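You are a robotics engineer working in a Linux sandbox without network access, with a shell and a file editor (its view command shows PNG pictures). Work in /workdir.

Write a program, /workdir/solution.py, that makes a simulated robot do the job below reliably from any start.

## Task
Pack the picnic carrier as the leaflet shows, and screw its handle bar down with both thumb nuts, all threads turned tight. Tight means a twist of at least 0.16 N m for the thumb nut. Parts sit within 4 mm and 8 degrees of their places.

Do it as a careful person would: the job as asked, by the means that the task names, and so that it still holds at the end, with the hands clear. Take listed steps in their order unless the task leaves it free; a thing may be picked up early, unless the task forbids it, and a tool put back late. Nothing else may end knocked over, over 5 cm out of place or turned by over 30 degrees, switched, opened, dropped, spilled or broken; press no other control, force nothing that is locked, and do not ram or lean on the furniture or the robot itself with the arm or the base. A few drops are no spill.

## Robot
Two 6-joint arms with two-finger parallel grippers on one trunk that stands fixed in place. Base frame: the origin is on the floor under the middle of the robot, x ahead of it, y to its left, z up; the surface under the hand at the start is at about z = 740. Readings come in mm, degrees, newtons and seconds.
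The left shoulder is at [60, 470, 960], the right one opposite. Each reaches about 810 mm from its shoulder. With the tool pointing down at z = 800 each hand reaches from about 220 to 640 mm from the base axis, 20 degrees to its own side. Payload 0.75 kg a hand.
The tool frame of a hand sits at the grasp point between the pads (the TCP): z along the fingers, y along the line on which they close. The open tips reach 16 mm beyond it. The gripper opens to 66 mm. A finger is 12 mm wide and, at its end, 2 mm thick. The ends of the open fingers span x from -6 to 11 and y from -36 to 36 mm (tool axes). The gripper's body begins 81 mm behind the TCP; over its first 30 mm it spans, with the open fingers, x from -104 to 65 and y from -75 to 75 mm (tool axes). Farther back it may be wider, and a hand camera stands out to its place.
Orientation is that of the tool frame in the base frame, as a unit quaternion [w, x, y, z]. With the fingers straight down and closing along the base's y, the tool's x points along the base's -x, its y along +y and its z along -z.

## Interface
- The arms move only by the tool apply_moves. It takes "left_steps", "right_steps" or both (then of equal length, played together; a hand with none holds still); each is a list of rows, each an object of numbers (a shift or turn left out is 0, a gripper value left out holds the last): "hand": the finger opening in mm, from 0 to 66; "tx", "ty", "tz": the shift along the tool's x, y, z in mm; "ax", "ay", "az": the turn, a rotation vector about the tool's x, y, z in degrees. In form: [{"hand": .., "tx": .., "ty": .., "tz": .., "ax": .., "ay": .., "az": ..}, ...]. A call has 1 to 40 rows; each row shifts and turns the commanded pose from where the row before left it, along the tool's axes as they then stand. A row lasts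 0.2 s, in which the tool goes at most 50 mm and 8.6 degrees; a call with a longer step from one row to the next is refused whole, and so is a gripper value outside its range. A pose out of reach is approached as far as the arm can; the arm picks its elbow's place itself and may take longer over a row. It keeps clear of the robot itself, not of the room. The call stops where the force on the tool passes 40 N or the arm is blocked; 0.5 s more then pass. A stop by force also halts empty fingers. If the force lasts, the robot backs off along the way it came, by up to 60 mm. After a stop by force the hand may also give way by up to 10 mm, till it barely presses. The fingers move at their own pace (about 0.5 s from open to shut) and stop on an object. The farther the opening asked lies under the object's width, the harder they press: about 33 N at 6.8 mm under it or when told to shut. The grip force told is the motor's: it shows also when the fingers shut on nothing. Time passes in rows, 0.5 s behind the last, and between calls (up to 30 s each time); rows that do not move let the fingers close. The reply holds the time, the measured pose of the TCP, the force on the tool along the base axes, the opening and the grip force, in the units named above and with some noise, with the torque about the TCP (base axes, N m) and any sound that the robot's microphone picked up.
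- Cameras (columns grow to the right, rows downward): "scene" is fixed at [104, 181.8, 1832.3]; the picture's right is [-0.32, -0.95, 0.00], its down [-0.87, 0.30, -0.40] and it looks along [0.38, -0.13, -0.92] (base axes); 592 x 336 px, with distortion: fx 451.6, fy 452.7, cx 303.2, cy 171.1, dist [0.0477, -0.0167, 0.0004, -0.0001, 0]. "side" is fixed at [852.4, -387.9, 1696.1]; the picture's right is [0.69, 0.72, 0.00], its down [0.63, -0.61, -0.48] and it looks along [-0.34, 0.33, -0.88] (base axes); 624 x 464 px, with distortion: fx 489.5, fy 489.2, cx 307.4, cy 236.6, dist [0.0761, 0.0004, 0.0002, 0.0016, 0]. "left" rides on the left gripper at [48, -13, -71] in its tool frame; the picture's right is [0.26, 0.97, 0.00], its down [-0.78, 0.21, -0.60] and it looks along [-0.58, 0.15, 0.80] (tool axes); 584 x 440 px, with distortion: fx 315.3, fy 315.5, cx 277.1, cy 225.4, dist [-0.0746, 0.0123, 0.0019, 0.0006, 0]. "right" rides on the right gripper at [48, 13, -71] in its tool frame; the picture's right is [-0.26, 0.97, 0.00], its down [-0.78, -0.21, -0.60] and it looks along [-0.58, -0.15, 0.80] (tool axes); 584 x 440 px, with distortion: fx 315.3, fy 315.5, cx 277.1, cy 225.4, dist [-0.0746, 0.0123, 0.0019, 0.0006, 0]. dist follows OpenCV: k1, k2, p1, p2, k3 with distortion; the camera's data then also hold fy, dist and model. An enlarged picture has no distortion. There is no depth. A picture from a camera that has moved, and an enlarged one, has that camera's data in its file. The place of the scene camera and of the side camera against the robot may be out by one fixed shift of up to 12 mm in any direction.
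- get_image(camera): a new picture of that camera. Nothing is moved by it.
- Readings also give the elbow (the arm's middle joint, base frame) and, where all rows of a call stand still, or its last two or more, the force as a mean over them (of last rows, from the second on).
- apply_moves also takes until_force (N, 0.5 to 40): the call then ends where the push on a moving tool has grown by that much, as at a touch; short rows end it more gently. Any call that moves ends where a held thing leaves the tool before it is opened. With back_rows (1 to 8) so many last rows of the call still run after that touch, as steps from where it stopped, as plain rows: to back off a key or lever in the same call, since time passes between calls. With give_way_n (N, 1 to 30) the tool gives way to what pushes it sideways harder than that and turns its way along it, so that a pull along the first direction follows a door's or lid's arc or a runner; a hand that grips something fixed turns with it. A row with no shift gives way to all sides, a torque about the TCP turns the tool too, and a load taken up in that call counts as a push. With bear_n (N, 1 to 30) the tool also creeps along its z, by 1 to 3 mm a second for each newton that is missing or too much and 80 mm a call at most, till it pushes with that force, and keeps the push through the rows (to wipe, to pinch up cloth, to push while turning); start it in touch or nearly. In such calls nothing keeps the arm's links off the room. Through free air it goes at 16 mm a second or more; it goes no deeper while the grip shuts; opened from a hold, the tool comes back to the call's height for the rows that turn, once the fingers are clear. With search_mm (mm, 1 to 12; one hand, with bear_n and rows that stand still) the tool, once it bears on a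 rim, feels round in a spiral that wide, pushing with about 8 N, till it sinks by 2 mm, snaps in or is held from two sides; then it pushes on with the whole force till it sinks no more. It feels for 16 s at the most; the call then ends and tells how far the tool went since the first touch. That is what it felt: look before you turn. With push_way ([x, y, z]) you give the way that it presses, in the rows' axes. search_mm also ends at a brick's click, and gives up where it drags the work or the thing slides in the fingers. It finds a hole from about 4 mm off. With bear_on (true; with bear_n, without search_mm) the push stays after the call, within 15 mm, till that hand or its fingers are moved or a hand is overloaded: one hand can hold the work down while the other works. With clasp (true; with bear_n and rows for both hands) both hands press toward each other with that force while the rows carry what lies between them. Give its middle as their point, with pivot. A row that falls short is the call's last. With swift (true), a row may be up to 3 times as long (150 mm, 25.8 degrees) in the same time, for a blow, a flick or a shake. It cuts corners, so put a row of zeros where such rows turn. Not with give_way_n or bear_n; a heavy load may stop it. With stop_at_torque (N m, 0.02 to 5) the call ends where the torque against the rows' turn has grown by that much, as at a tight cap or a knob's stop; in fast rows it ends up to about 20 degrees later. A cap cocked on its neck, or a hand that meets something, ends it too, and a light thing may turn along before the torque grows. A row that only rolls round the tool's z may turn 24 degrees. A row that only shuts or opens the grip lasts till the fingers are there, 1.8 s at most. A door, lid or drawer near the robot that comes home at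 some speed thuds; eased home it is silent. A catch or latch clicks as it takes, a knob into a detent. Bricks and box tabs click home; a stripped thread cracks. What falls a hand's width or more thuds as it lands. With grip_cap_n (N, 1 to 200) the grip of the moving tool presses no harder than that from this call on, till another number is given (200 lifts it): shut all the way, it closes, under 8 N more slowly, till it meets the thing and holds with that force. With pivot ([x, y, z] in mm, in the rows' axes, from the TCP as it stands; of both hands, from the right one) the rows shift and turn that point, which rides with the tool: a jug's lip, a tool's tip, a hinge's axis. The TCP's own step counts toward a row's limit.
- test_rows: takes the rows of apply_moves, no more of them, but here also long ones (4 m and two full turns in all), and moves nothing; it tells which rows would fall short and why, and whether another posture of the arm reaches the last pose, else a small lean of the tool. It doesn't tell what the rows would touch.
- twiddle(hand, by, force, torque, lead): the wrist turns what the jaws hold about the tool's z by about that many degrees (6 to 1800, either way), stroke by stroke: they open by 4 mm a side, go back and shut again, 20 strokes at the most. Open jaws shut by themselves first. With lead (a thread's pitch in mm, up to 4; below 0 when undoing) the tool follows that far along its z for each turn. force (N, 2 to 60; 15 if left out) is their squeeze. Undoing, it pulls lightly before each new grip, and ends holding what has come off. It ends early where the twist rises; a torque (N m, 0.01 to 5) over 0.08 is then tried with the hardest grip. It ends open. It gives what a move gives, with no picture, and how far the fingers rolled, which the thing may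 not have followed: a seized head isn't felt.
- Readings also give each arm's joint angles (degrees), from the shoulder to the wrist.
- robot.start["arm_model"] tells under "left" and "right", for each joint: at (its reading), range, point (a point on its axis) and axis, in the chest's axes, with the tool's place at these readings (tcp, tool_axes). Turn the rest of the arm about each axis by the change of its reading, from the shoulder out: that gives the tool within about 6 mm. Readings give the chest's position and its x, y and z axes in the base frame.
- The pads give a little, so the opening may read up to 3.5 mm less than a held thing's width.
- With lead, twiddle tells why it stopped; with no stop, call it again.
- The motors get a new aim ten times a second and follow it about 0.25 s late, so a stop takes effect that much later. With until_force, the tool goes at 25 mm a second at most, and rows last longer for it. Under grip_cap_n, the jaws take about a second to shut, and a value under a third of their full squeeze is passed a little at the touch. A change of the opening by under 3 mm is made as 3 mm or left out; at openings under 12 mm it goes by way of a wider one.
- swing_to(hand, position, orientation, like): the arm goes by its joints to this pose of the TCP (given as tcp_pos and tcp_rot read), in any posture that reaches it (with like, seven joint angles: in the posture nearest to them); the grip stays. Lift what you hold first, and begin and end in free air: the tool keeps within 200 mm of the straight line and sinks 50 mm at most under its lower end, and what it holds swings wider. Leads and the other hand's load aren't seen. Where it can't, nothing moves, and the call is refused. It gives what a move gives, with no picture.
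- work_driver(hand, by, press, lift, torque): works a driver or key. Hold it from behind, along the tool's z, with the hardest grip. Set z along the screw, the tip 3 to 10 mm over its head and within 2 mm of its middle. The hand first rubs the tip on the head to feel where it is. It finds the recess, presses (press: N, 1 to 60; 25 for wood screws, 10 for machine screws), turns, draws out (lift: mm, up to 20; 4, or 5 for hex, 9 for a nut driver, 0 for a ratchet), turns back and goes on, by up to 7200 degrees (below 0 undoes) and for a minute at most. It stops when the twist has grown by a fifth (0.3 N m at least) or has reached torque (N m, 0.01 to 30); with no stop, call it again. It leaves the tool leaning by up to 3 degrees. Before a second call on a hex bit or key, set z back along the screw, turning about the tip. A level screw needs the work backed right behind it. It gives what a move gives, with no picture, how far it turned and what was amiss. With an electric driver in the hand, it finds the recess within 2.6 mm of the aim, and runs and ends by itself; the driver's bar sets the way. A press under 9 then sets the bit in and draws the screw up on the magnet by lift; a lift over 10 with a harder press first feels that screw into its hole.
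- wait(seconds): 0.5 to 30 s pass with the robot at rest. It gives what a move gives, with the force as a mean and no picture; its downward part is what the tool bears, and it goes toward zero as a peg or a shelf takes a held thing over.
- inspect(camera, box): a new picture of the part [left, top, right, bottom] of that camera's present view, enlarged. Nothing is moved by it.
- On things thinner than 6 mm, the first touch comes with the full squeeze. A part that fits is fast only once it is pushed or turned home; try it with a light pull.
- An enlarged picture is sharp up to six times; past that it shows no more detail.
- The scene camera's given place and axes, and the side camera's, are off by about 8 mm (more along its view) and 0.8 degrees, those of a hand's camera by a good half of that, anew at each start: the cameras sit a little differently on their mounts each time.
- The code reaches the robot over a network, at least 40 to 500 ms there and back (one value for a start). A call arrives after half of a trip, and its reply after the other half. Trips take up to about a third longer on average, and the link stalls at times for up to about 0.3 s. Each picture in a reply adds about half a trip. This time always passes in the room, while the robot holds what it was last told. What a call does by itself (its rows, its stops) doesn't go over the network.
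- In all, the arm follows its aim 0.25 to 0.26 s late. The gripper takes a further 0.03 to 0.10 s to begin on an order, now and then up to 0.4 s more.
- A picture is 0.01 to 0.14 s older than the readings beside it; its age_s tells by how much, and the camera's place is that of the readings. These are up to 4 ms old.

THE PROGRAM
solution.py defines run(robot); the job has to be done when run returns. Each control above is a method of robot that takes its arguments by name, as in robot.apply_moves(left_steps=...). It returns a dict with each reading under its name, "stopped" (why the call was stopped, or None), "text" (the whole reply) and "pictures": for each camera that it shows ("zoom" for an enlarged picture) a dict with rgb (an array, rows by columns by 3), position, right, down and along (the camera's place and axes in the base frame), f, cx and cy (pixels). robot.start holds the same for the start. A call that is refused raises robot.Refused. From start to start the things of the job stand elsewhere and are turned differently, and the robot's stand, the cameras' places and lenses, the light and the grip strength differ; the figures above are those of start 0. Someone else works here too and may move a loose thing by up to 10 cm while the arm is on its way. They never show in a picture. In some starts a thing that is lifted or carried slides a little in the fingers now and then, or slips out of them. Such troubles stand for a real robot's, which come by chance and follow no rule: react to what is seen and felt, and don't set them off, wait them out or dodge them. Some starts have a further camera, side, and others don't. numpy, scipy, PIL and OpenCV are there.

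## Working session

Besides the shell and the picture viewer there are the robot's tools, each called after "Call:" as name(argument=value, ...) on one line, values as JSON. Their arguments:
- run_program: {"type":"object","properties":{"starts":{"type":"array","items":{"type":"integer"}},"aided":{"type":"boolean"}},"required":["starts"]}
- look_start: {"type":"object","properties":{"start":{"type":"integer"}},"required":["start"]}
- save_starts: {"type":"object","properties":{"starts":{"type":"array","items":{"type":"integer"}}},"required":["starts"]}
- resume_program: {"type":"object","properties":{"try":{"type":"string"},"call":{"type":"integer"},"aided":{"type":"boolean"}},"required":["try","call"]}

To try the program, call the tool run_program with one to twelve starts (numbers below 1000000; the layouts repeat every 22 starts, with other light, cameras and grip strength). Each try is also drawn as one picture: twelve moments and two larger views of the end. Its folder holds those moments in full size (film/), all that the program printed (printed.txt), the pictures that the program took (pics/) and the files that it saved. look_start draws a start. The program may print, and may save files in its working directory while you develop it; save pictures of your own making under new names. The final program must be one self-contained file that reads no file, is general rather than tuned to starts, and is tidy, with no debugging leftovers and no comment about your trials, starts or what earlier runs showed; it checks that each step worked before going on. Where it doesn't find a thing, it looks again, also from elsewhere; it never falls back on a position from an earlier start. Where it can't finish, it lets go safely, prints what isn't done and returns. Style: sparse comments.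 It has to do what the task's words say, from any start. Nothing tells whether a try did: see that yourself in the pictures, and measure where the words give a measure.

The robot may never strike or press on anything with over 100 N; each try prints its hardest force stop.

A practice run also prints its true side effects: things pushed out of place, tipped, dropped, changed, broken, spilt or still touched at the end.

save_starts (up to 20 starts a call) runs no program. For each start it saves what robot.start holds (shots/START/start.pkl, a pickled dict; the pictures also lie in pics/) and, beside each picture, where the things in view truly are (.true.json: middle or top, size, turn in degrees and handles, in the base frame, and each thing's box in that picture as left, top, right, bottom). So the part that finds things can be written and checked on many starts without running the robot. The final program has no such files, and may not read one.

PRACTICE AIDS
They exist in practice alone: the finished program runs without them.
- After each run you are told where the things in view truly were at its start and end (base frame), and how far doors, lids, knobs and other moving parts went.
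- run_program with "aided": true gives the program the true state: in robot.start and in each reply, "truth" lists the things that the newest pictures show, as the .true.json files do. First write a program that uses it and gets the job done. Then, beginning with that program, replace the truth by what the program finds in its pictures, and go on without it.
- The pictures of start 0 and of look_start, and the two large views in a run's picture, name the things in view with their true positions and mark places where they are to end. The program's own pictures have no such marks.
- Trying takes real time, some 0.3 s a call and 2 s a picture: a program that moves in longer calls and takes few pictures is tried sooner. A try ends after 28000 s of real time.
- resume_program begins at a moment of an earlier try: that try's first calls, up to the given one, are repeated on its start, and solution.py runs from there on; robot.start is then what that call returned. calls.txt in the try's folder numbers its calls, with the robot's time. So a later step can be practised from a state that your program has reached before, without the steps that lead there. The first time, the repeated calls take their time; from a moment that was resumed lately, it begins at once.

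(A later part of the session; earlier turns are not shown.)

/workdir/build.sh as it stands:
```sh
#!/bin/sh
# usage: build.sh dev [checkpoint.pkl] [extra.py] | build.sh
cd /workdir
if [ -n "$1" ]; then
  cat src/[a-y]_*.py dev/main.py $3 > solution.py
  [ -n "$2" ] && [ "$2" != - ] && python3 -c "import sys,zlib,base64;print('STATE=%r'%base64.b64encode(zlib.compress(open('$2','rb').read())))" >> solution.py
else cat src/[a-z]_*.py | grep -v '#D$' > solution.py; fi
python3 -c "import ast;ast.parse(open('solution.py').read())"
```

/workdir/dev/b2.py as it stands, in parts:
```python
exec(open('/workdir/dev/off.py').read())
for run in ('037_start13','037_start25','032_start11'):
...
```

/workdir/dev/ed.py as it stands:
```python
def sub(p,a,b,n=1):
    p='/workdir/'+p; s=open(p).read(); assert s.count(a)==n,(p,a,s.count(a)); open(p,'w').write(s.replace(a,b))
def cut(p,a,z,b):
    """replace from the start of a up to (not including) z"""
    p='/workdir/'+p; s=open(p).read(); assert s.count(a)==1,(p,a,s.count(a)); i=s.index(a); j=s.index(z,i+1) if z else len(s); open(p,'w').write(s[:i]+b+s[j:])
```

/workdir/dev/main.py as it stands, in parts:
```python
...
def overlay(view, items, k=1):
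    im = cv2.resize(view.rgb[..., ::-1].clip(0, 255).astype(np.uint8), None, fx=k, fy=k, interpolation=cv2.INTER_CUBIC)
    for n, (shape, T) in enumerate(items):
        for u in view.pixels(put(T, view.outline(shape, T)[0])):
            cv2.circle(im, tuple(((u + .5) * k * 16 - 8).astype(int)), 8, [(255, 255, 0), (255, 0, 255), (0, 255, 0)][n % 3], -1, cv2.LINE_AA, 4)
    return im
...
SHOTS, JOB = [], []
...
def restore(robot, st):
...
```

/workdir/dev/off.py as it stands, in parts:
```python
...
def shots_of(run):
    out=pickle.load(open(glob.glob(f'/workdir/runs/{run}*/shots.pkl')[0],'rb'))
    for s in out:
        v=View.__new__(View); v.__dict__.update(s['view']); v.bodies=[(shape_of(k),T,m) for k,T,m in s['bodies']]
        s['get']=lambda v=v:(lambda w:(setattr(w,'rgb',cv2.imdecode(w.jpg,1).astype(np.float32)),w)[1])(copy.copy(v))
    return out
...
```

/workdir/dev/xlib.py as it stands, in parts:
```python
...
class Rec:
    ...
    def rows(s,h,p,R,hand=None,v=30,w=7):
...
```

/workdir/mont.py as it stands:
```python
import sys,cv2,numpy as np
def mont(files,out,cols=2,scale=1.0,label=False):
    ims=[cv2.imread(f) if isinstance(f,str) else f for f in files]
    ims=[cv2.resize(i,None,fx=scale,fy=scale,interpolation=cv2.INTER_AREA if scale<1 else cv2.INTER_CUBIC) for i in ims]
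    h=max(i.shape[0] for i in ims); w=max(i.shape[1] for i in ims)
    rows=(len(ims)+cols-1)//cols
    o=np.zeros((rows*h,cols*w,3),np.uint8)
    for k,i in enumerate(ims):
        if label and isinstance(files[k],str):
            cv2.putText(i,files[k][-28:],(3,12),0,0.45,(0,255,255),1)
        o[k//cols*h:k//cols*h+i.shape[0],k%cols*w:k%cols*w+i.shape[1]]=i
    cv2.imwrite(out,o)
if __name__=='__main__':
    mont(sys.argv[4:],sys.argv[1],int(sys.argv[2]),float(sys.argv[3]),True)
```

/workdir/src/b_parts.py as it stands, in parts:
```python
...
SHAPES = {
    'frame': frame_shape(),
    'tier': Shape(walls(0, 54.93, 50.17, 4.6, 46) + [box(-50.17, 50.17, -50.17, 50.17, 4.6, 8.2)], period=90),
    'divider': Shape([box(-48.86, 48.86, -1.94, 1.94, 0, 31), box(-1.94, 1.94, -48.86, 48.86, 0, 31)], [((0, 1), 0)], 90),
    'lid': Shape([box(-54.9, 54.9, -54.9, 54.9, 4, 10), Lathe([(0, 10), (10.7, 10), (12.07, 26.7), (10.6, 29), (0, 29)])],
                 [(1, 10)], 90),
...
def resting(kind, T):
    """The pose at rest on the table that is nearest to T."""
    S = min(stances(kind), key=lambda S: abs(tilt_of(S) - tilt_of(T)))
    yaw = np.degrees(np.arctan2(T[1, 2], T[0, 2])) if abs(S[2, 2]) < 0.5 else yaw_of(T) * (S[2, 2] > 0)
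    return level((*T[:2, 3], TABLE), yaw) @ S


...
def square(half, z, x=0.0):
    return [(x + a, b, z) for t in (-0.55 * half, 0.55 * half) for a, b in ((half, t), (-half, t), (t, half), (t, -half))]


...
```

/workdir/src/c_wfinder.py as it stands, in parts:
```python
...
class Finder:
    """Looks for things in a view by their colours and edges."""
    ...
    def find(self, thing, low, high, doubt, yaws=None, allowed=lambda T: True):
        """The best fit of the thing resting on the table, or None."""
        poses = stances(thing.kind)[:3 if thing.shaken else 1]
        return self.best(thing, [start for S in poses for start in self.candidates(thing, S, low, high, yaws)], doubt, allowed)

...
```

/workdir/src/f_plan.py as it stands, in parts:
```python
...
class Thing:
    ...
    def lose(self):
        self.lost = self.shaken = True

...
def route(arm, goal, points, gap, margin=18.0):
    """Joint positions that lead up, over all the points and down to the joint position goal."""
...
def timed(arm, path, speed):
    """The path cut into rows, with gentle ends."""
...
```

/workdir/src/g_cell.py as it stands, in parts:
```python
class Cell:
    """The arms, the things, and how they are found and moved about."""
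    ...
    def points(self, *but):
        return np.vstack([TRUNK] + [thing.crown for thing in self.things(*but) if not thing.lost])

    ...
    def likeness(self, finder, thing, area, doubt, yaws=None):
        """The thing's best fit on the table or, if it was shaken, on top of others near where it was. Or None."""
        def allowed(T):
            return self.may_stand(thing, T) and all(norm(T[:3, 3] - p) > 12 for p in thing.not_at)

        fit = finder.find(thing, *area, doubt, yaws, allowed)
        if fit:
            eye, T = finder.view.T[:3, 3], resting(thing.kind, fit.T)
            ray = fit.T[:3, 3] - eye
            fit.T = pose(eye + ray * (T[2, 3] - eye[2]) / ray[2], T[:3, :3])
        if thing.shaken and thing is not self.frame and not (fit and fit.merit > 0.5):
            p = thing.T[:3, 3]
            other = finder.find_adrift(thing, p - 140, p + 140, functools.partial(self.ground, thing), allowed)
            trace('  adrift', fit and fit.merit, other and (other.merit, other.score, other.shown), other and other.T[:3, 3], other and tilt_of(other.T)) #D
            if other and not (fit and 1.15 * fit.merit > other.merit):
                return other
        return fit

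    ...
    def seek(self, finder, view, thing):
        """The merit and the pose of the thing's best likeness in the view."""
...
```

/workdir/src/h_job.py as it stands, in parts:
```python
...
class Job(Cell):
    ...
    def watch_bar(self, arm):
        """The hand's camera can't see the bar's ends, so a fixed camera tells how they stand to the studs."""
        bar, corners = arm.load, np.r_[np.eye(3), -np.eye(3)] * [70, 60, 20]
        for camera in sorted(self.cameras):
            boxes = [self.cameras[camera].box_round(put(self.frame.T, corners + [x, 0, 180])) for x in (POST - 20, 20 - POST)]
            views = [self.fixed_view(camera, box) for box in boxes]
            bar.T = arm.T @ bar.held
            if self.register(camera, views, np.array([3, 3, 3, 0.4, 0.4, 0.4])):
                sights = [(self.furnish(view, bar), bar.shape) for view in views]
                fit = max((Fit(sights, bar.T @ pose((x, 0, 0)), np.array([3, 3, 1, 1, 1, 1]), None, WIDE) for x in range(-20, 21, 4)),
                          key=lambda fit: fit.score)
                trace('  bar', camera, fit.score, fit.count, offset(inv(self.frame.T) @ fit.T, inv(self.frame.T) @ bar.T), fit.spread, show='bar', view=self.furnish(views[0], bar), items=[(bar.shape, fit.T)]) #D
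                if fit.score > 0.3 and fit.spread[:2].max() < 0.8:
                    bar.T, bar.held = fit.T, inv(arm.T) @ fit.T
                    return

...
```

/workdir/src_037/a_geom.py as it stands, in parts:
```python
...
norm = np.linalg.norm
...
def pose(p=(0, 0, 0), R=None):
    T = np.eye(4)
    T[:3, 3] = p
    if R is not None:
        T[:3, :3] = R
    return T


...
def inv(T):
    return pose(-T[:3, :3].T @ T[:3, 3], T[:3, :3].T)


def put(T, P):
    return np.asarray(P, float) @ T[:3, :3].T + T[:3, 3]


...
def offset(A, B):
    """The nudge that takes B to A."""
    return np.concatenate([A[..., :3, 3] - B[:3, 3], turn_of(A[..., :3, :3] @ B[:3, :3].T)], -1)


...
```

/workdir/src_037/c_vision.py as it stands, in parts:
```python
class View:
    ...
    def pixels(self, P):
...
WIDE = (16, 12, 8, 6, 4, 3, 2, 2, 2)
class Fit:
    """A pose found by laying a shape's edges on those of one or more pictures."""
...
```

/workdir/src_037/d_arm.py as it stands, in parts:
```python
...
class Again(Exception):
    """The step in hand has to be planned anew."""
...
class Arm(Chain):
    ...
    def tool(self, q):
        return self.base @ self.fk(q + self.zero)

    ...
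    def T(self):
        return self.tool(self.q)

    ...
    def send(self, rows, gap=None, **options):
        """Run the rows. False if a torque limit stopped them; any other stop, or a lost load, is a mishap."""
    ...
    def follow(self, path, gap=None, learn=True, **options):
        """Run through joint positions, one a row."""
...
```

View /tmp/m.png

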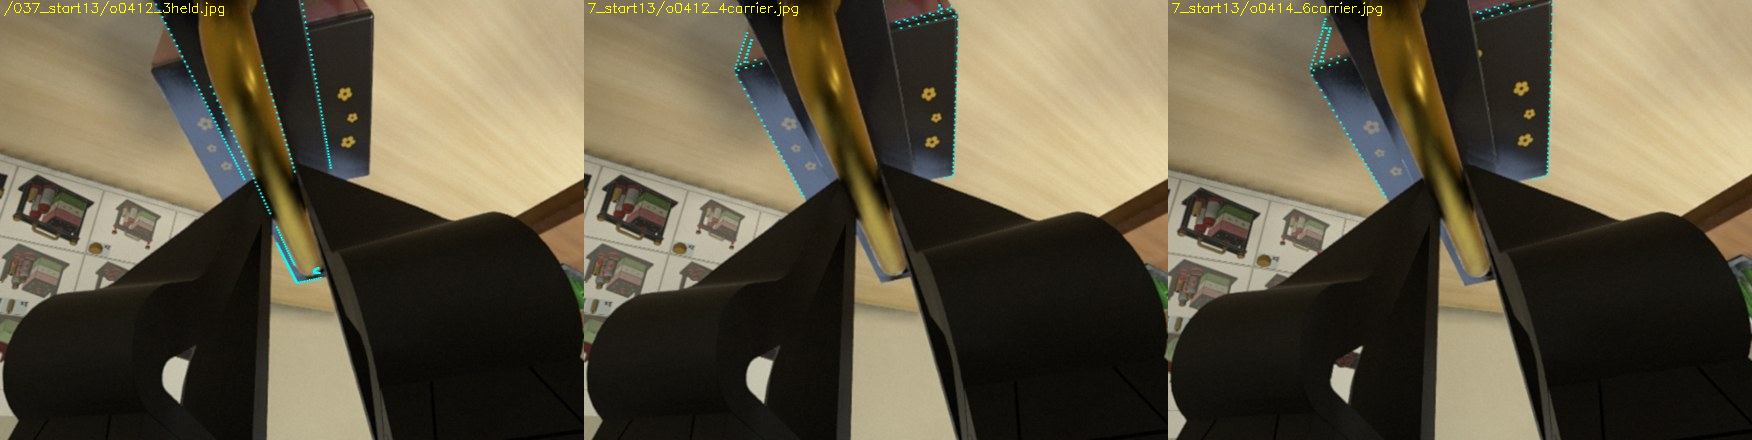

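```bash
cd /workdir && cat > dev/h3.py <<'E'
exec(open('/workdir/dev/off.py').read())
for run in sorted(glob.glob('/workdir/runs/03[27]*')):
  run=os.path.basename(run)
  for s in [s for s in shots_of(run) if s['show']=='held' and s['items'][0][0]=='bar'][:2]:
    v=s['get'](); k,T=s['items'][0]; shape=SHAPES['bar']
    R=v.tool[:3,:3]; pad=put(v.tool,(3,0,10))
    L = block_diag(R, R); L[:3, 3:] = np.radians(np.cross(R.T, T[:3, 3] - pad)).T
    res=[]
    for x in range(-16,17,4):
        f=Fit([(v,shape)],T@pose((x,0,0)),L @ np.diag(np.square([4, 0.7, 4, 1.5, 4, 1.5])) @ L.T,None,WIDE)
        res.append((f.score,f.count,x,*offset(inv(T)@f.T,np.eye(4)),f.spread[0]))
    print(run,s['n']); print(np.array(sorted(res)[::-1][:2]))
E
timeout 500 python3 dev/h3.py
```

```text
032_start11 441
[[  0.75 151.     4.     3.97  -0.02   0.02  -0.02   0.04  -0.     0.17]
 [  0.74 142.     0.    -0.1   -0.02  -0.02  -0.05   0.12   0.03   0.18]]
032_start11 443
[[  0.75 148.     4.     3.61   0.06  -0.16   0.03   0.55   0.18   0.17]
 [  0.74 141.     0.    -0.34   0.04  -0.13   0.01   0.5    0.16   0.18]]
032_start12 456
[[  0.78 202.     0.    -0.85   0.04   0.24  -0.01  -0.13   0.06   0.13]
 [  0.78 205.    -4.    -3.67   0.06   0.42  -0.06  -0.64   0.22   0.13]]
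032_start12 458
[[  0.79 203.     0.    -0.89  -0.02   0.39  -0.19  -0.01   0.06   0.13]
 [  0.78 205.    -4.    -3.64   0.01   0.52  -0.2   -0.52   0.21   0.12]]
032_start16 400
[[  0.79 177.    -4.    -4.18   0.05  -0.12  -0.02  -0.79  -0.21   0.26]
 [  0.78 174.     0.    -0.68   0.02  -0.08  -0.04   0.03   0.01   0.75]]
032_start16 402
[[  0.79 177.    -4.    -4.05   0.05  -0.15  -0.    -0.9   -0.25   0.25]
 [  0.78 174.     0.    -0.55   0.02  -0.08  -0.01  -0.09  -0.02   0.76]]
032_start17 392
[[  0.74 109.     0.     0.01  -0.04  -0.18   0.01  -0.02  -0.01   0.19]
 [  0.74 113.    -4.    -3.87  -0.04  -0.21   0.04  -0.19  -0.01   0.17]]
032_start17 394
[[  0.74 109.     0.    -0.05  -0.01  -0.1    0.02   0.06  -0.01   0.18]
 [  0.74 104.     4.     4.02  -0.01  -0.09  -0.     0.07  -0.01   0.19]]
032_start19 480
[[  0.75 214.    -4.    -2.4    0.19   1.29   0.11  -0.15   0.14   0.55]
 [  0.72 217.     0.    -0.54   0.13   1.28   0.04   0.48   0.02   2.23]]
032_start19 482
[[  0.76 216.    -4.    -2.02   0.08   0.93  -0.09  -0.2    0.15   0.4 ]
 [  0.71 234.     0.     0.14  -0.02   0.99  -0.25   0.55   0.03   0.24]]
032_start9 427
[[  0.66 143.    -4.    -4.11   0.13  -1.47   0.76   0.05  -0.11   0.16]
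 [  0.65 143.     0.     1.35   0.13  -1.39   0.75  -0.1   -0.06   0.18]]
032_start9 429
[[  0.66 143.    -4.    -4.08   0.16  -1.37   0.75   0.02  -0.04   0.16]
 [  0.65 143.     0.     1.27   0.16  -1.33   0.74  -0.05  -0.01   0.17]]
037_start12 464
[[  0.76 207.    -4.    -3.5    0.06   0.26  -0.01  -0.63   0.19   0.13]
 [  0.76 203.     4.     2.75   0.11   0.45  -0.02   0.79  -0.25   0.18]]
037_start12 466
[[  0.77 203.     0.    -0.85   0.02   0.1   -0.01  -0.13   0.04   0.14]
 [  0.77 205.    -4.    -3.46   0.05   0.19  -0.01  -0.64   0.19   0.12]]
037_start13 412
[[  0.69 215.     8.     4.61  -0.07  -0.09  -0.13   0.88  -0.23   0.41]
 [  0.69 213.     4.     4.51  -0.05  -0.04  -0.13   0.89  -0.24   0.43]]
037_start13 414
[[  0.68 217.     4.     4.55  -0.04  -0.18   0.06   0.84  -0.24   0.41]
 [  0.67 224.     0.     0.44  -0.02  -0.08  -0.04   0.03  -0.01   2.2 ]]
037_start19 452
[[  0.74 211.    -4.    -2.85   0.23   1.46   0.17  -0.24   0.16   2.46]
 [  0.71 217.     0.    -0.45   0.15   1.38   0.1    0.54   0.01   0.69]]
037_start19 454
[[  0.73 220.     0.    -0.08  -0.05   1.54  -0.33   0.77   0.07   0.69]
 [  0.73 216.    -4.    -2.28   0.1    1.28  -0.04  -0.1    0.16   0.48]]
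037_start23 565
[[  0.85 178.     0.    -0.7    0.46  -1.73  -0.03   0.63   0.15   0.16]
 [  0.84 176.    -4.    -3.45   0.5   -1.8   -0.     0.01  -0.02   0.17]]
037_start23 567
[[  0.84 176.    -4.    -3.52   0.54  -1.77   0.09  -0.07  -0.02   0.15]
 [  0.84 178.     0.    -0.69   0.5   -1.67   0.07   0.56   0.16   0.17]]
037_start25 400
[[  0.58 179.    -4.    -3.39   0.06   0.83   0.04  -0.48   0.28   0.72]
 [  0.57 178.    -8.    -6.34   0.03   0.96   0.    -1.16   0.57   0.69]]
037_start25 402
[[  0.55 179.    -8.    -6.51   0.02   1.01  -0.12  -1.21   0.53   0.73]
 [  0.53 180.    -4.    -3.65   0.07   1.16  -0.1   -0.39   0.26   0.77]]
```

```bash
cd /workdir && python3 - <<'E'
exec(open('dev/ed.py').read())
sub('src/h_job.py',"""                fit = max((Fit(sights, bar.T @ pose((x, 0, 0)), np.array([3, 3, 1, 1, 1, 1]), None, WIDE) for x in range(-20, 21, 4)),
                          key=lambda fit: fit.score)
""","""                fits = {x: Fit(sights, bar.T @ pose((x, 0, 0)), np.array([3, 3, 1, 1, 1, 1]), None, WIDE) for x in range(-20, 21, 4)}
                fit = fits[max(fits, key=lambda x: fits[x].count * (fits[x].score - 0.3) - abs(x) / 2)]
                trace('  bars', ' '.join(f'{f.score:.2f}/{f.count}/{(inv(bar.T) @ f.T)[0, 3]:.1f}' for f in fits.values()), show='bar2', view=sights[1][0], items=[(bar.shape, fit.T)]) #D
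""")
E
cat > dev/drop3.py <<'E'

RNG = []
DROPS = collections.Counter()
_go = Cell.go
def go(self, arm, q, gap=None, speed=200.0, margin=18.0):
    if not RNG: RNG.append(np.random.default_rng(int(abs(self.robot.start['left_tcp_pos'][0]) * 10) + SEED))
    load = arm.load
    if load and load is not self.frame and DROPS[load] < 1 and norm((arm.tool(q) - arm.T)[:2, 3]) > 60 and RNG[0].random() < PDROP.get(load.kind, PDROP[None]):
        path = timed(arm, route(arm, q, self.points(load), arm.gap, margin), speed)
        k = int(RNG[0].integers(3, min(len(path), 38))); DROPS[load] += 1
        send, arm.load = arm.send, None
        def cut(rows, gap=None, **o):
            rows[max(len(rows) - 3, 0)]['hand'] = float(min(arm.gap + 10, 66)); return send(rows, None, **o)
        arm.send = cut
        try: arm.follow(path[:k + 1], learn=False)
        finally: del arm.send
        load.T = arm.T @ load.held; load.lose()
        trace('DROP', load.name, k, len(path), load.T[:3, 3])
        r = self.robot.get_image(camera='scene')
        trace('  TRUTH', [(t['name'], t['centre'], t['tilt']) for t in r.get('truth', []) if t['tilt'] > 1 or norm(np.array(t['centre'][:2]) - load.T[:2, 3]) < 130 and load.kind in t['name']])
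        raise Again(f'the {load.name} was dropped')
    return _go(self, arm, q, gap, speed, margin)
Cell.go = go
SEED, PDROP = 0, {None: 0.35, 'bar': 0.8, 'lid': 0.5, 'divider': 0.5}
E
./build.sh dev - dev/drop3.py && cat > dev/h4.py <<'E'
exec(open('/workdir/dev/off.py').read())
def job_at(run,s):
    st=pickle.load(open(sorted(glob.glob(f'/workdir/runs/{run}/cp*.pkl'))[-1],'rb'))
    class R: start={}
    job=restore(R(),st)
    for t,(name,T,seat,held,lost) in zip([job.frame,job.leaflet]+job.parts,s['things']): assert t.name==name; t.T,t.seat,t.lost=T,seat,lost
    JOB[:]=[job]
    return job
def trace(*a,**k): print('   ',*[f'{x:.2f}' if isinstance(x,(float,np.floating)) else x for x in a])
if __name__=='__main__':
  import time
  run=sys.argv[1]; ims=[]
  for s in [s for s in shots_of(run) if s['show']=='search' and s['n']>=int(sys.argv[2])][:int(sys.argv[3])]:
    job=job_at(run,s); v=s['get']()
    for t in job.parts:
        if t.lost or len(sys.argv)>4 and t.name==sys.argv[4]:
            t.lose(); t0=time.time(); m,T=job.seek(Finder(v),v,t); print(s['n'],f'{time.time()-t0:.1f}s')
            if m:
                im=overlay(v,[(t.shape,T)]); u=v.pixels(T[:3,3]).astype(int); im=cv2.copyMakeBorder(im,200,200,200,200,0)[u[1]+50:u[1]+350,u[0]+50:u[0]+350]; ims.append(im)
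  if ims: cv2.imwrite('/tmp/m.png',np.hstack(ims))
E
timeout 280 python3 dev/h4.py 037_start18 205 4;  timeout 280 python3 dev/h4.py 037_start22 180 5
```

```text
      adrift None (np.float32(0.55577475), 0.7094215146920515, 0.8394793926247288) [337.53 -64.15 754.66] 0.50
    search green tier 0.56 [337.53 -64.15 754.66] 0.50
212 4.0s
      adrift None (np.float32(0.53047), 0.6688942851623465, 1.0) [338.33 -62.27 755.37] 0.19
    search green tier 0.53 [338.33 -62.27 755.37] 0.19
222 4.5s
    search green tier 0.54 [337.97 -56.08 740.  ] 0.00
224 0.4s
      adrift None (np.float32(0.6962967), 0.7504753639162676, 0.984) [337.51 -63.04 754.83] 0.25
    search green tier 0.70 [337.51 -63.04 754.83] 0.25
227 2.2s
      adrift 0.31 (np.float32(0.7571061), 0.9065195795048436, 1.0) [498.32 254.57 778.57] 8.95
    search white tier 0.76 [498.32 254.57 778.57] 8.95
184 3.4s
      adrift None (np.float32(0.6284819), 0.8145377759321791, 1.0) [497.98 250.55 783.92] 9.81
    search white tier 0.63 [497.98 250.55 783.92] 9.81
194 3.3s
      adrift None (np.float32(0.5617219), 0.6613397108880428, 1.0) [499.3  255.46 780.03] 9.57
    search white tier 0.56 [499.3  255.46 780.03] 9.57
196 3.1s
      adrift None (np.float32(0.3648084), 0.545198247716924, 1.0) [508.87 249.62 786.33] 24.20
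    search white tier 0.36 [508.87 249.62 786.33] 24.20
198 3.4s
      adrift 0.24 (np.float32(0.5330378), 0.64962700393025, 0.9056603773584906) [505.98 248.6  782.23] 25.79
    search white tier 0.53 [505.98 248.6  782.23] 25.79
200 3.2s
```

View /tmp/m.png

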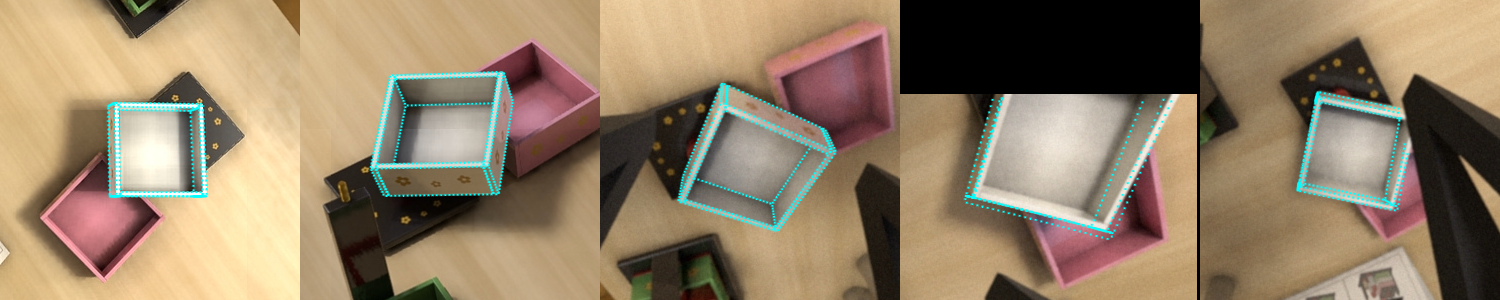

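```bash
cd /workdir && python3 - <<'E'
exec(open('dev/ed.py').read())
sub('src/g_cell.py',"        fit = finder.find(thing, *area, doubt, yaws, allowed)\n","        fit = finder.find(thing, *area, doubt, yaws, lambda T: allowed(resting(thing.kind, T)))\n")
E
./build.sh dev - dev/drop3.py
```

```text
(no output)
```

Call:
run_program(starts=[26,27,28,29,30,31,32,33], aided=true)

```text
start 26: the program ran to its end; ended at 250 s after 136 calls; force stops 0; side effects: none; picture: runs/038_start26/film.png
truly, at the start (base frame, mm): carrier frame middle [394.0, -10.0, 836.0], turned 178.0 degrees; green tier middle [578.0, 336.0, 763.0], turned 119.0 degrees; white tier middle [361.0, 351.0, 763.0], turned 35.0 degrees; pink tier middle [531.0, 172.0, 763.0], turned 93.0 degrees; cross divider middle [314.0, -342.0, 755.0], turned 9.0 degrees; tier lid middle [331.0, 170.0, 754.0], turned 143.0 degrees; sake flask middle [561.0, -200.0, 798.0], turned -141.0 degrees; sake cup middle [588.0, -22.0, 754.0], turned 172.0 degrees; sake flask middle [325.0, -183.0, 798.0], turned 71.0 degrees; sake cup middle [440.0, -249.0, 754.0], turned -87.0 degrees; spice shaker middle [407.0, -350.0, 780.0], turned 17.0 degrees; handle bar middle [496.0, -519.0, 765.0], turned -52.0 degrees; thumb nut middle [419.0, -157.0, 748.0], turned -6.0 degrees; thumb nut middle [242.0, -136.0, 748.0], turned -60.0 degrees; leaflet middle [745.0, -60.0, 873.0], turned -92.0 degrees
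truly, at the end (base frame, mm): carrier frame middle [363.0, -43.0, 836.0], turned 150.0 degrees; green tier middle [490.0, 8.0, 773.0], turned 69.0 degrees; white tier middle [361.0, 351.0, 763.0], turned 35.0 degrees; pink tier middle [531.0, 172.0, 763.0], turned 93.0 degrees; cross divider middle [314.0, -342.0, 755.0], turned 9.0 degrees; tier lid middle [331.0, 170.0, 754.0], turned 143.0 degrees; sake flask middle [561.0, -200.0, 798.0], turned -141.0 degrees; sake cup middle [588.0, -22.0, 754.0], turned 172.0 degrees; sake flask middle [325.0, -183.0, 798.0], turned 71.0 degrees; sake cup middle [440.0, -249.0, 754.0], turned -87.0 degrees; spice shaker middle [407.0, -350.0, 780.0], turned 17.0 degrees; handle bar middle [496.0, -519.0, 765.0], turned -52.0 degrees; thumb nut middle [519.0, -321.0, 748.0], turned -36.0 degrees; thumb nut middle [242.0, -136.0, 748.0], turned -60.0 degrees
TypeError("can't multiply sequence by non-int of type 'numpy.bool'")
END ['green tier', 'divider', 'white tier', 'pink tier', 'lid', 'shaker', 'flask', 'flask', 'cup', 'cup', 'bar', 'nut', 'nut']

start 27: the program ran to its end; ended at 152 s after 81 calls; force stops 0; side effects: none; picture: runs/038_start27/film.png
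truly, at the start (base frame, mm): carrier frame middle [463.0, 0.0, 836.0], turned 104.0 degrees; green tier middle [680.0, 508.0, 763.0], turned -36.0 degrees; white tier middle [358.0, 448.0, 763.0], turned 28.0 degrees; pink tier middle [664.0, 265.0, 763.0], turned -120.0 degrees; cross divider middle [308.0, -252.0, 755.0], turned -3.0 degrees; tier lid middle [351.0, 265.0, 754.0], turned 148.0 degrees; sake flask middle [480.0, -191.0, 798.0], turned -116.0 degrees; sake cup middle [637.0, -122.0, 754.0], turned -180.0 degrees; sake flask middle [529.0, -286.0, 798.0], turned 6.0 degrees; sake cup middle [291.0, -39.0, 754.0], turned 113.0 degrees; spice shaker middle [397.0, -193.0, 780.0], turned 43.0 degrees; handle bar middle [550.0, -394.0, 765.0], turned 7.0 degrees; thumb nut middle [421.0, -319.0, 748.0], turned 103.0 degrees; thumb nut middle [593.0, -188.0, 748.0], turned 105.0 degrees
truly, at the end (base frame, mm): carrier frame middle [463.0, 0.0, 836.0], turned 104.0 degrees; green tier middle [680.0, 508.0, 763.0], turned -36.0 degrees; white tier middle [358.0, 448.0, 763.0], turned 28.0 degrees; pink tier middle [664.0, 265.0, 763.0], turned -120.0 degrees; cross divider middle [308.0, -252.0, 755.0], turned -3.0 degrees; tier lid middle [351.0, 265.0, 754.0], turned 148.0 degrees; sake flask middle [480.0, -191.0, 798.0], turned -116.0 degrees; sake cup middle [637.0, -122.0, 754.0], turned -180.0 degrees; sake flask middle [529.0, -286.0, 798.0], turned 6.0 degrees; sake cup middle [357.0, -164.0, 754.0], turned 137.0 degrees; spice shaker middle [397.0, -193.0, 780.0], turned 43.0 degrees; handle bar middle [550.0, -394.0, 765.0], turned 7.0 degrees; thumb nut middle [421.0, -319.0, 748.0], turned 103.0 degrees; thumb nut middle [593.0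, -188.0, 748.0], turned 105.0 degrees
TypeError("can't multiply sequence by non-int of type 'numpy.bool'")
END ['green tier', 'divider', 'white tier', 'pink tier', 'lid', 'shaker', 'flask', 'flask', 'cup', 'cup', 'bar', 'nut', 'nut']

start 28: the program ran to its end; ended at 506 s after 256 calls; force stops 0; side effects: none; picture: runs/038_start28/film.png
truly, at the start (base frame, mm): carrier frame middle [478.0, 117.0, 836.0], turned -5.0 degrees; green tier middle [529.0, 479.0, 763.0], turned -43.0 degrees; white tier middle [354.0, 501.0, 763.0], turned 160.0 degrees; pink tier middle [518.0, 304.0, 763.0], turned 172.0 degrees; cross divider middle [321.0, -155.0, 755.0], turned 12.0 degrees; tier lid middle [325.0, 284.0, 754.0], turned -178.0 degrees; sake flask middle [323.0, -274.0, 798.0], turned 48.0 degrees; sake cup middle [419.0, -14.0, 754.0], turned -155.0 degrees; sake flask middle [554.0, -142.0, 798.0], turned 115.0 degrees; sake cup middle [674.0, -248.0, 754.0], turned 140.0 degrees; spice shaker middle [429.0, -129.0, 780.0], turned -116.0 degrees; handle bar middle [413.0, -363.0, 765.0], turned 178.0 degrees; thumb nut middle [500.0, -14.0, 748.0], turned 145.0 degrees; thumb nut middle [603.0, -51.0, 748.0], turned 161.0 degrees
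truly, at the end (base frame, mm): carrier frame middle [382.0, 2.0, 836.0], turned -60.0 degrees; green tier middle [359.0, 43.0, 778.0], turned -60.0 degrees; white tier middle [359.0, 44.0, 820.0], turned 121.0 degrees; pink tier middle [386.0, 73.0, 866.0], turned 47.0 degrees; cross divider middle [359.0, 42.0, 778.0], turned -150.0 degrees; tier lid middle [325.0, 284.0, 754.0], turned -178.0 degrees; sake flask middle [323.0, -274.0, 798.0], turned 48.0 degrees; sake cup middle [467.0, -180.0, 754.0], turned -166.0 degrees; sake flask middle [554.0, -142.0, 798.0], turned 115.0 degrees; sake cup middle [674.0, -248.0, 754.0], turned 140.0 degrees; spice shaker middle [639.0, -370.0, 780.0], turned -161.0 degrees; handle bar middle [413.0, -363.0, 765.0], turned 178.0 degrees; thumb nut middle [579.0, -281.0, 748.0], turned 118.0 degrees; thumb nut middle [603.0, -51.0, 748.0], turned 161.0 degrees
TypeError("can't multiply sequence by non-int of type 'numpy.bool'")
END ['pink tier', 'lid', 'shaker', 'flask', 'flask', 'cup', 'cup', 'bar', 'nut', 'nut']

start 29: the program ran to its end; ended at 193 s after 92 calls; force stops 0; side effects: none; picture: runs/038_start29/film.png
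truly, at the start (base frame, mm): carrier frame middle [516.0, 6.0, 836.0], turned -25.0 degrees; green tier middle [638.0, 462.0, 763.0], turned -98.0 degrees; white tier middle [463.0, 460.0, 763.0], turned -122.0 degrees; pink tier middle [630.0, 238.0, 763.0], turned -61.0 degrees; cross divider middle [412.0, -224.0, 755.0], turned -87.0 degrees; tier lid middle [393.0, 217.0, 754.0], turned -151.0 degrees; sake flask middle [322.0, -213.0, 798.0], turned 2.0 degrees; sake cup middle [563.0, -153.0, 754.0], turned 97.0 degrees; sake flask middle [631.0, -284.0, 798.0], turned 50.0 degrees; sake cup middle [479.0, -333.0, 754.0], turned -173.0 degrees; spice shaker middle [678.0, -142.0, 780.0], turned -116.0 degrees; handle bar middle [579.0, -480.0, 765.0], turned 150.0 degrees; thumb nut middle [508.0, -263.0, 748.0], turned -126.0 degrees; thumb nut middle [334.0, -66.0, 748.0], turned -108.0 degrees
truly, at the end (base frame, mm): carrier frame middle [516.0, 6.0, 836.0], turned -25.0 degrees; green tier middle [638.0, 462.0, 763.0], turned -98.0 degrees; white tier middle [463.0, 460.0, 763.0], turned -122.0 degrees; pink tier middle [630.0, 238.0, 763.0], turned -61.0 degrees; cross divider middle [412.0, -224.0, 755.0], turned -87.0 degrees; tier lid middle [373.0, 261.0, 754.0], turned -90.0 degrees; sake flask middle [322.0, -213.0, 798.0], turned 2.0 degrees; sake cup middle [563.0, -153.0, 754.0], turned 97.0 degrees; sake flask middle [631.0, -284.0, 798.0], turned 50.0 degrees; sake cup middle [479.0, -333.0, 754.0], turned -173.0 degrees; spice shaker middle [678.0, -142.0, 780.0], turned -116.0 degrees; handle bar middle [579.0, -480.0, 765.0], turned 150.0 degrees; thumb nut middle [508.0, -263.0, 748.0], turned -126.0 degrees; thumb nut middle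 [512.0, -424.0, 758.0], turned 151.0 degrees
TypeError("can't multiply sequence by non-int of type 'numpy.bool'")
END ['green tier', 'divider', 'white tier', 'pink tier', 'lid', 'shaker', 'flask', 'flask', 'cup', 'cup', 'bar', 'nut', 'nut']

start 30: the program ran to its end; ended at 521 s after 306 calls; force stops 0; side effects: none; picture: runs/038_start30/film.png
truly, at the start (base frame, mm): carrier frame middle [446.0, 41.0, 836.0], turned 89.0 degrees; green tier middle [667.0, 529.0, 763.0], turned -108.0 degrees; white tier middle [450.0, 500.0, 763.0], turned -103.0 degrees; pink tier middle [579.0, 289.0, 763.0], turned 146.0 degrees; cross divider middle [323.0, -161.0, 755.0], turned 80.0 degrees; tier lid middle [362.0, 341.0, 754.0], turned -76.0 degrees; sake flask middle [725.0, -229.0, 798.0], turned -57.0 degrees; sake cup middle [325.0, 169.0, 754.0], turned 38.0 degrees; sake flask middle [594.0, -213.0, 798.0], turned -74.0 degrees; sake cup middle [474.0, -181.0, 754.0], turned -41.0 degrees; spice shaker middle [560.0, -116.0, 780.0], turned 132.0 degrees; handle bar middle [473.0, -379.0, 765.0], turned 70.0 degrees; thumb nut middle [584.0, -34.0, 748.0], turned 72.0 degrees; thumb nut middle [308.0, -57.0, 748.0], turned 35.0 degrees
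truly, at the end (base frame, mm): carrier frame middle [339.0, -18.0, 836.0], turned -90.0 degrees; green tier middle [339.0, 28.0, 778.0], turned 0.0 degrees; white tier middle [338.0, 27.0, 820.0], turned -180.0 degrees; pink tier middle [338.0, 28.0, 862.0], turned -180.0 degrees; cross divider middle [339.0, 28.0, 778.0], turned 1.0 degrees; tier lid middle [338.0, 28.0, 895.0], turned -90.0 degrees; sake flask middle [725.0, -229.0, 798.0], turned -57.0 degrees; sake cup middle [325.0, 169.0, 754.0], turned 38.0 degrees; sake flask middle [594.0, -213.0, 798.0], turned -74.0 degrees; sake cup middle [474.0, -181.0, 754.0], turned -41.0 degrees; spice shaker middle [646.0, 67.0, 754.0], turned 28.0 degrees; handle bar middle [473.0, -379.0, 765.0], turned 70.0 degrees; thumb nut middle [584.0, -34.0, 748.0], turned 72.0 degrees; thumb nut middle [379.0, -255.0, 748.0], turned -39.0 degrees
TypeError("can't multiply sequence by non-int of type 'numpy.bool'")
END ['shaker', 'flask', 'flask', 'cup', 'cup', 'bar', 'nut', 'nut']

start 31: the program ran to its end; ended at 285 s after 147 calls; force stops 0; side effects: none; picture: runs/038_start31/film.png
truly, at the start (base frame, mm): carrier frame middle [468.0, 184.0, 836.0], turned -178.0 degrees; green tier middle [661.0, 521.0, 763.0], turned 0.0 degrees; white tier middle [417.0, 502.0, 763.0], turned -137.0 degrees; pink tier middle [612.0, 355.0, 763.0], turned 9.0 degrees; cross divider middle [440.0, -86.0, 755.0], turned -128.0 degrees; tier lid middle [427.0, 333.0, 754.0], turned -87.0 degrees; sake flask middle [353.0, 31.0, 798.0], turned -128.0 degrees; sake cup middle [583.0, -11.0, 754.0], turned 52.0 degrees; sake flask middle [566.0, -168.0, 798.0], turned -95.0 degrees; sake cup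 middle [384.0, -291.0, 754.0], turned -80.0 degrees; spice shaker middle [487.0, 41.0, 780.0], turned 90.0 degrees; handle bar middle [576.0, -303.0, 765.0], turned -158.0 degrees; thumb nut middle [636.0, 92.0, 748.0], turned 79.0 degrees; thumb nut middle [629.0, -138.0, 748.0], turned -77.0 degrees
truly, at the end (base frame, mm): carrier frame middle [468.0, 184.0, 836.0], turned -178.0 degrees; green tier middle [661.0, 521.0, 763.0], turned 0.0 degrees; white tier middle [417.0, 502.0, 763.0], turned -137.0 degrees; pink tier middle [612.0, 355.0, 763.0], turned 9.0 degrees; cross divider middle [440.0, -86.0, 755.0], turned -128.0 degrees; tier lid middle [427.0, 333.0, 754.0], turned -87.0 degrees; sake flask middle [471.0, -231.0, 762.0], turned -167.0 degrees; sake cup middle [583.0, -11.0, 754.0], turned 52.0 degrees; sake flask middle [566.0, -168.0, 798.0], turned -95.0 degrees; sake cup middle [384.0, -291.0, 754.0], turned -80.0 degrees; spice shaker middle [487.0, 41.0, 780.0], turned 90.0 degrees; handle bar middle [576.0, -303.0, 765.0], turned -158.0 degrees; thumb nut middle [636.0, 92.0, 748.0], turned 79.0 degrees; thumb nut middle [629.0, -138.0, 748.0], turned -77.0 degrees
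TypeError("can't multiply sequence by non-int of type 'numpy.bool'")
END ['green tier', 'divider', 'white tier', 'pink tier', 'lid', 'shaker', 'flask', 'flask', 'cup', 'cup', 'bar', 'nut', 'nut']

start 32: the program ran to its end; ended at 286 s after 156 calls; force stops 0; side effects: none; picture: runs/038_start32/film.png
truly, at the start (base frame, mm): carrier frame middle [431.0, 75.0, 836.0], turned 151.0 degrees; green tier middle [642.0, 474.0, 763.0], turned 104.0 degrees; white tier middle [390.0, 535.0, 763.0], turned -99.0 degrees; pink tier middle [614.0, 319.0, 763.0], turned -72.0 degrees; cross divider middle [516.0, -206.0, 755.0], turned 3.0 degrees; tier lid middle [383.0, 288.0, 754.0], turned -115.0 degrees; sake flask middle [427.0, -415.0, 798.0], turned 8.0 degrees; sake cup middle [397.0, -105.0, 754.0], turned 99.0 degrees; sake flask middle [292.0, -283.0, 798.0], turned -172.0 degrees; sake cup middle [636.0, 160.0, 754.0], turned -125.0 degrees; spice shaker middle [618.0, -105.0, 780.0], turned -149.0 degrees; handle bar middle [477.0, -350.0, 765.0], turned 0.0 degrees; thumb nut middle [616.0, -241.0, 748.0], turned 143.0 degrees; thumb nut middle [321.0, -213.0, 748.0], turned 111.0 degrees
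truly, at the end (base frame, mm): carrier frame middle [355.0, -4.0, 836.0], turned -75.0 degrees; green tier middle [344.0, 41.0, 778.0], turned -165.0 degrees; white tier middle [390.0, 535.0, 763.0], turned -99.0 degrees; pink tier middle [614.0, 319.0, 763.0], turned -72.0 degrees; cross divider middle [486.0, -109.0, 763.0], turned -24.0 degrees; tier lid middle [383.0, 288.0, 754.0], turned -115.0 degrees; sake flask middle [427.0, -415.0, 798.0], turned 8.0 degrees; sake cup middle [406.0, -164.0, 754.0], turned 98.0 degrees; sake flask middle [292.0, -283.0, 798.0], turned -172.0 degrees; sake cup middle [636.0, 160.0, 754.0], turned -125.0 degrees; spice shaker middle [618.0, -105.0, 780.0], turned -149.0 degrees; handle bar middle [477.0, -350.0, 765.0], turned 0.0 degrees; thumb nut middle [616.0, -241.0, 748.0], turned 143.0 degrees; thumb nut middle [321.0, -213.0, 748.0], turned 111.0 degrees
TypeError("can't multiply sequence by non-int of type 'numpy.bool'")
END ['divider', 'white tier', 'pink tier', 'lid', 'shaker', 'flask', 'flask', 'cup', 'cup', 'bar', 'nut', 'nut']

start 33: the program ran to its end; ended at 127 s after 71 calls; force stops 0; side effects: none; picture: runs/038_start33/film.png
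truly, at the start (base frame, mm): carrier frame middle [478.0, 9.0, 836.0], turned -92.0 degrees; green tier middle [635.0, 430.0, 763.0], turned 167.0 degrees; white tier middle [464.0, 518.0, 763.0], turned -1.0 degrees; pink tier middle [567.0, 269.0, 763.0], turned -97.0 degrees; cross divider middle [329.0, -73.0, 755.0], turned -10.0 degrees; tier lid middle [363.0, 319.0, 754.0], turned 144.0 degrees; sake flask middle [542.0, -252.0, 798.0], turned -93.0 degrees; sake cup middle [363.0, 106.0, 754.0], turned 4.0 degrees; sake flask middle [649.0, -250.0, 798.0], turned -67.0 degrees; sake cup middle [698.0, -429.0, 754.0], turned -118.0 degrees; spice shaker middle [614.0, -122.0, 780.0], turned 71.0 degrees; handle bar middle [443.0, -356.0, 765.0], turned -22.0 degrees; thumb nut middle [368.0, -171.0, 748.0], turned 162.0 degrees; thumb nut middle [301.0, -234.0, 748.0], turned -177.0 degrees; leaflet middle [764.0, 109.0, 873.0], turned -89.0 degrees
truly, at the end (base frame, mm): carrier frame middle [478.0, 9.0, 836.0], turned -92.0 degrees; green tier middle [635.0, 430.0, 763.0], turned 167.0 degrees; white tier middle [464.0, 518.0, 763.0], turned -1.0 degrees; pink tier middle [567.0, 269.0, 763.0], turned -97.0 degrees; cross divider middle [329.0, -73.0, 755.0], turned -10.0 degrees; tier lid middle [363.0, 319.0, 754.0], turned 144.0 degrees; sake flask middle [542.0, -252.0, 798.0], turned -93.0 degrees; sake cup middle [315.0, 102.0, 754.0], turned -15.0 degrees; sake flask middle [649.0, -250.0, 798.0], turned -67.0 degrees; sake cup middle [698.0, -429.0, 754.0], turned -118.0 degrees; spice shaker middle [614.0, -122.0, 780.0], turned 71.0 degrees; handle bar middle [443.0, -356.0, 765.0], turned -22.0 degrees; thumb nut middle [368.0,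 -171.0, 748.0], turned 162.0 degrees; thumb nut middle [301.0, -234.0, 748.0], turned -177.0 degrees
TypeError("can't multiply sequence by non-int of type 'numpy.bool'")
END ['green tier', 'divider', 'white tier', 'pink tier', 'lid', 'shaker', 'flask', 'flask', 'cup', 'cup', 'bar', 'nut', 'nut']
```

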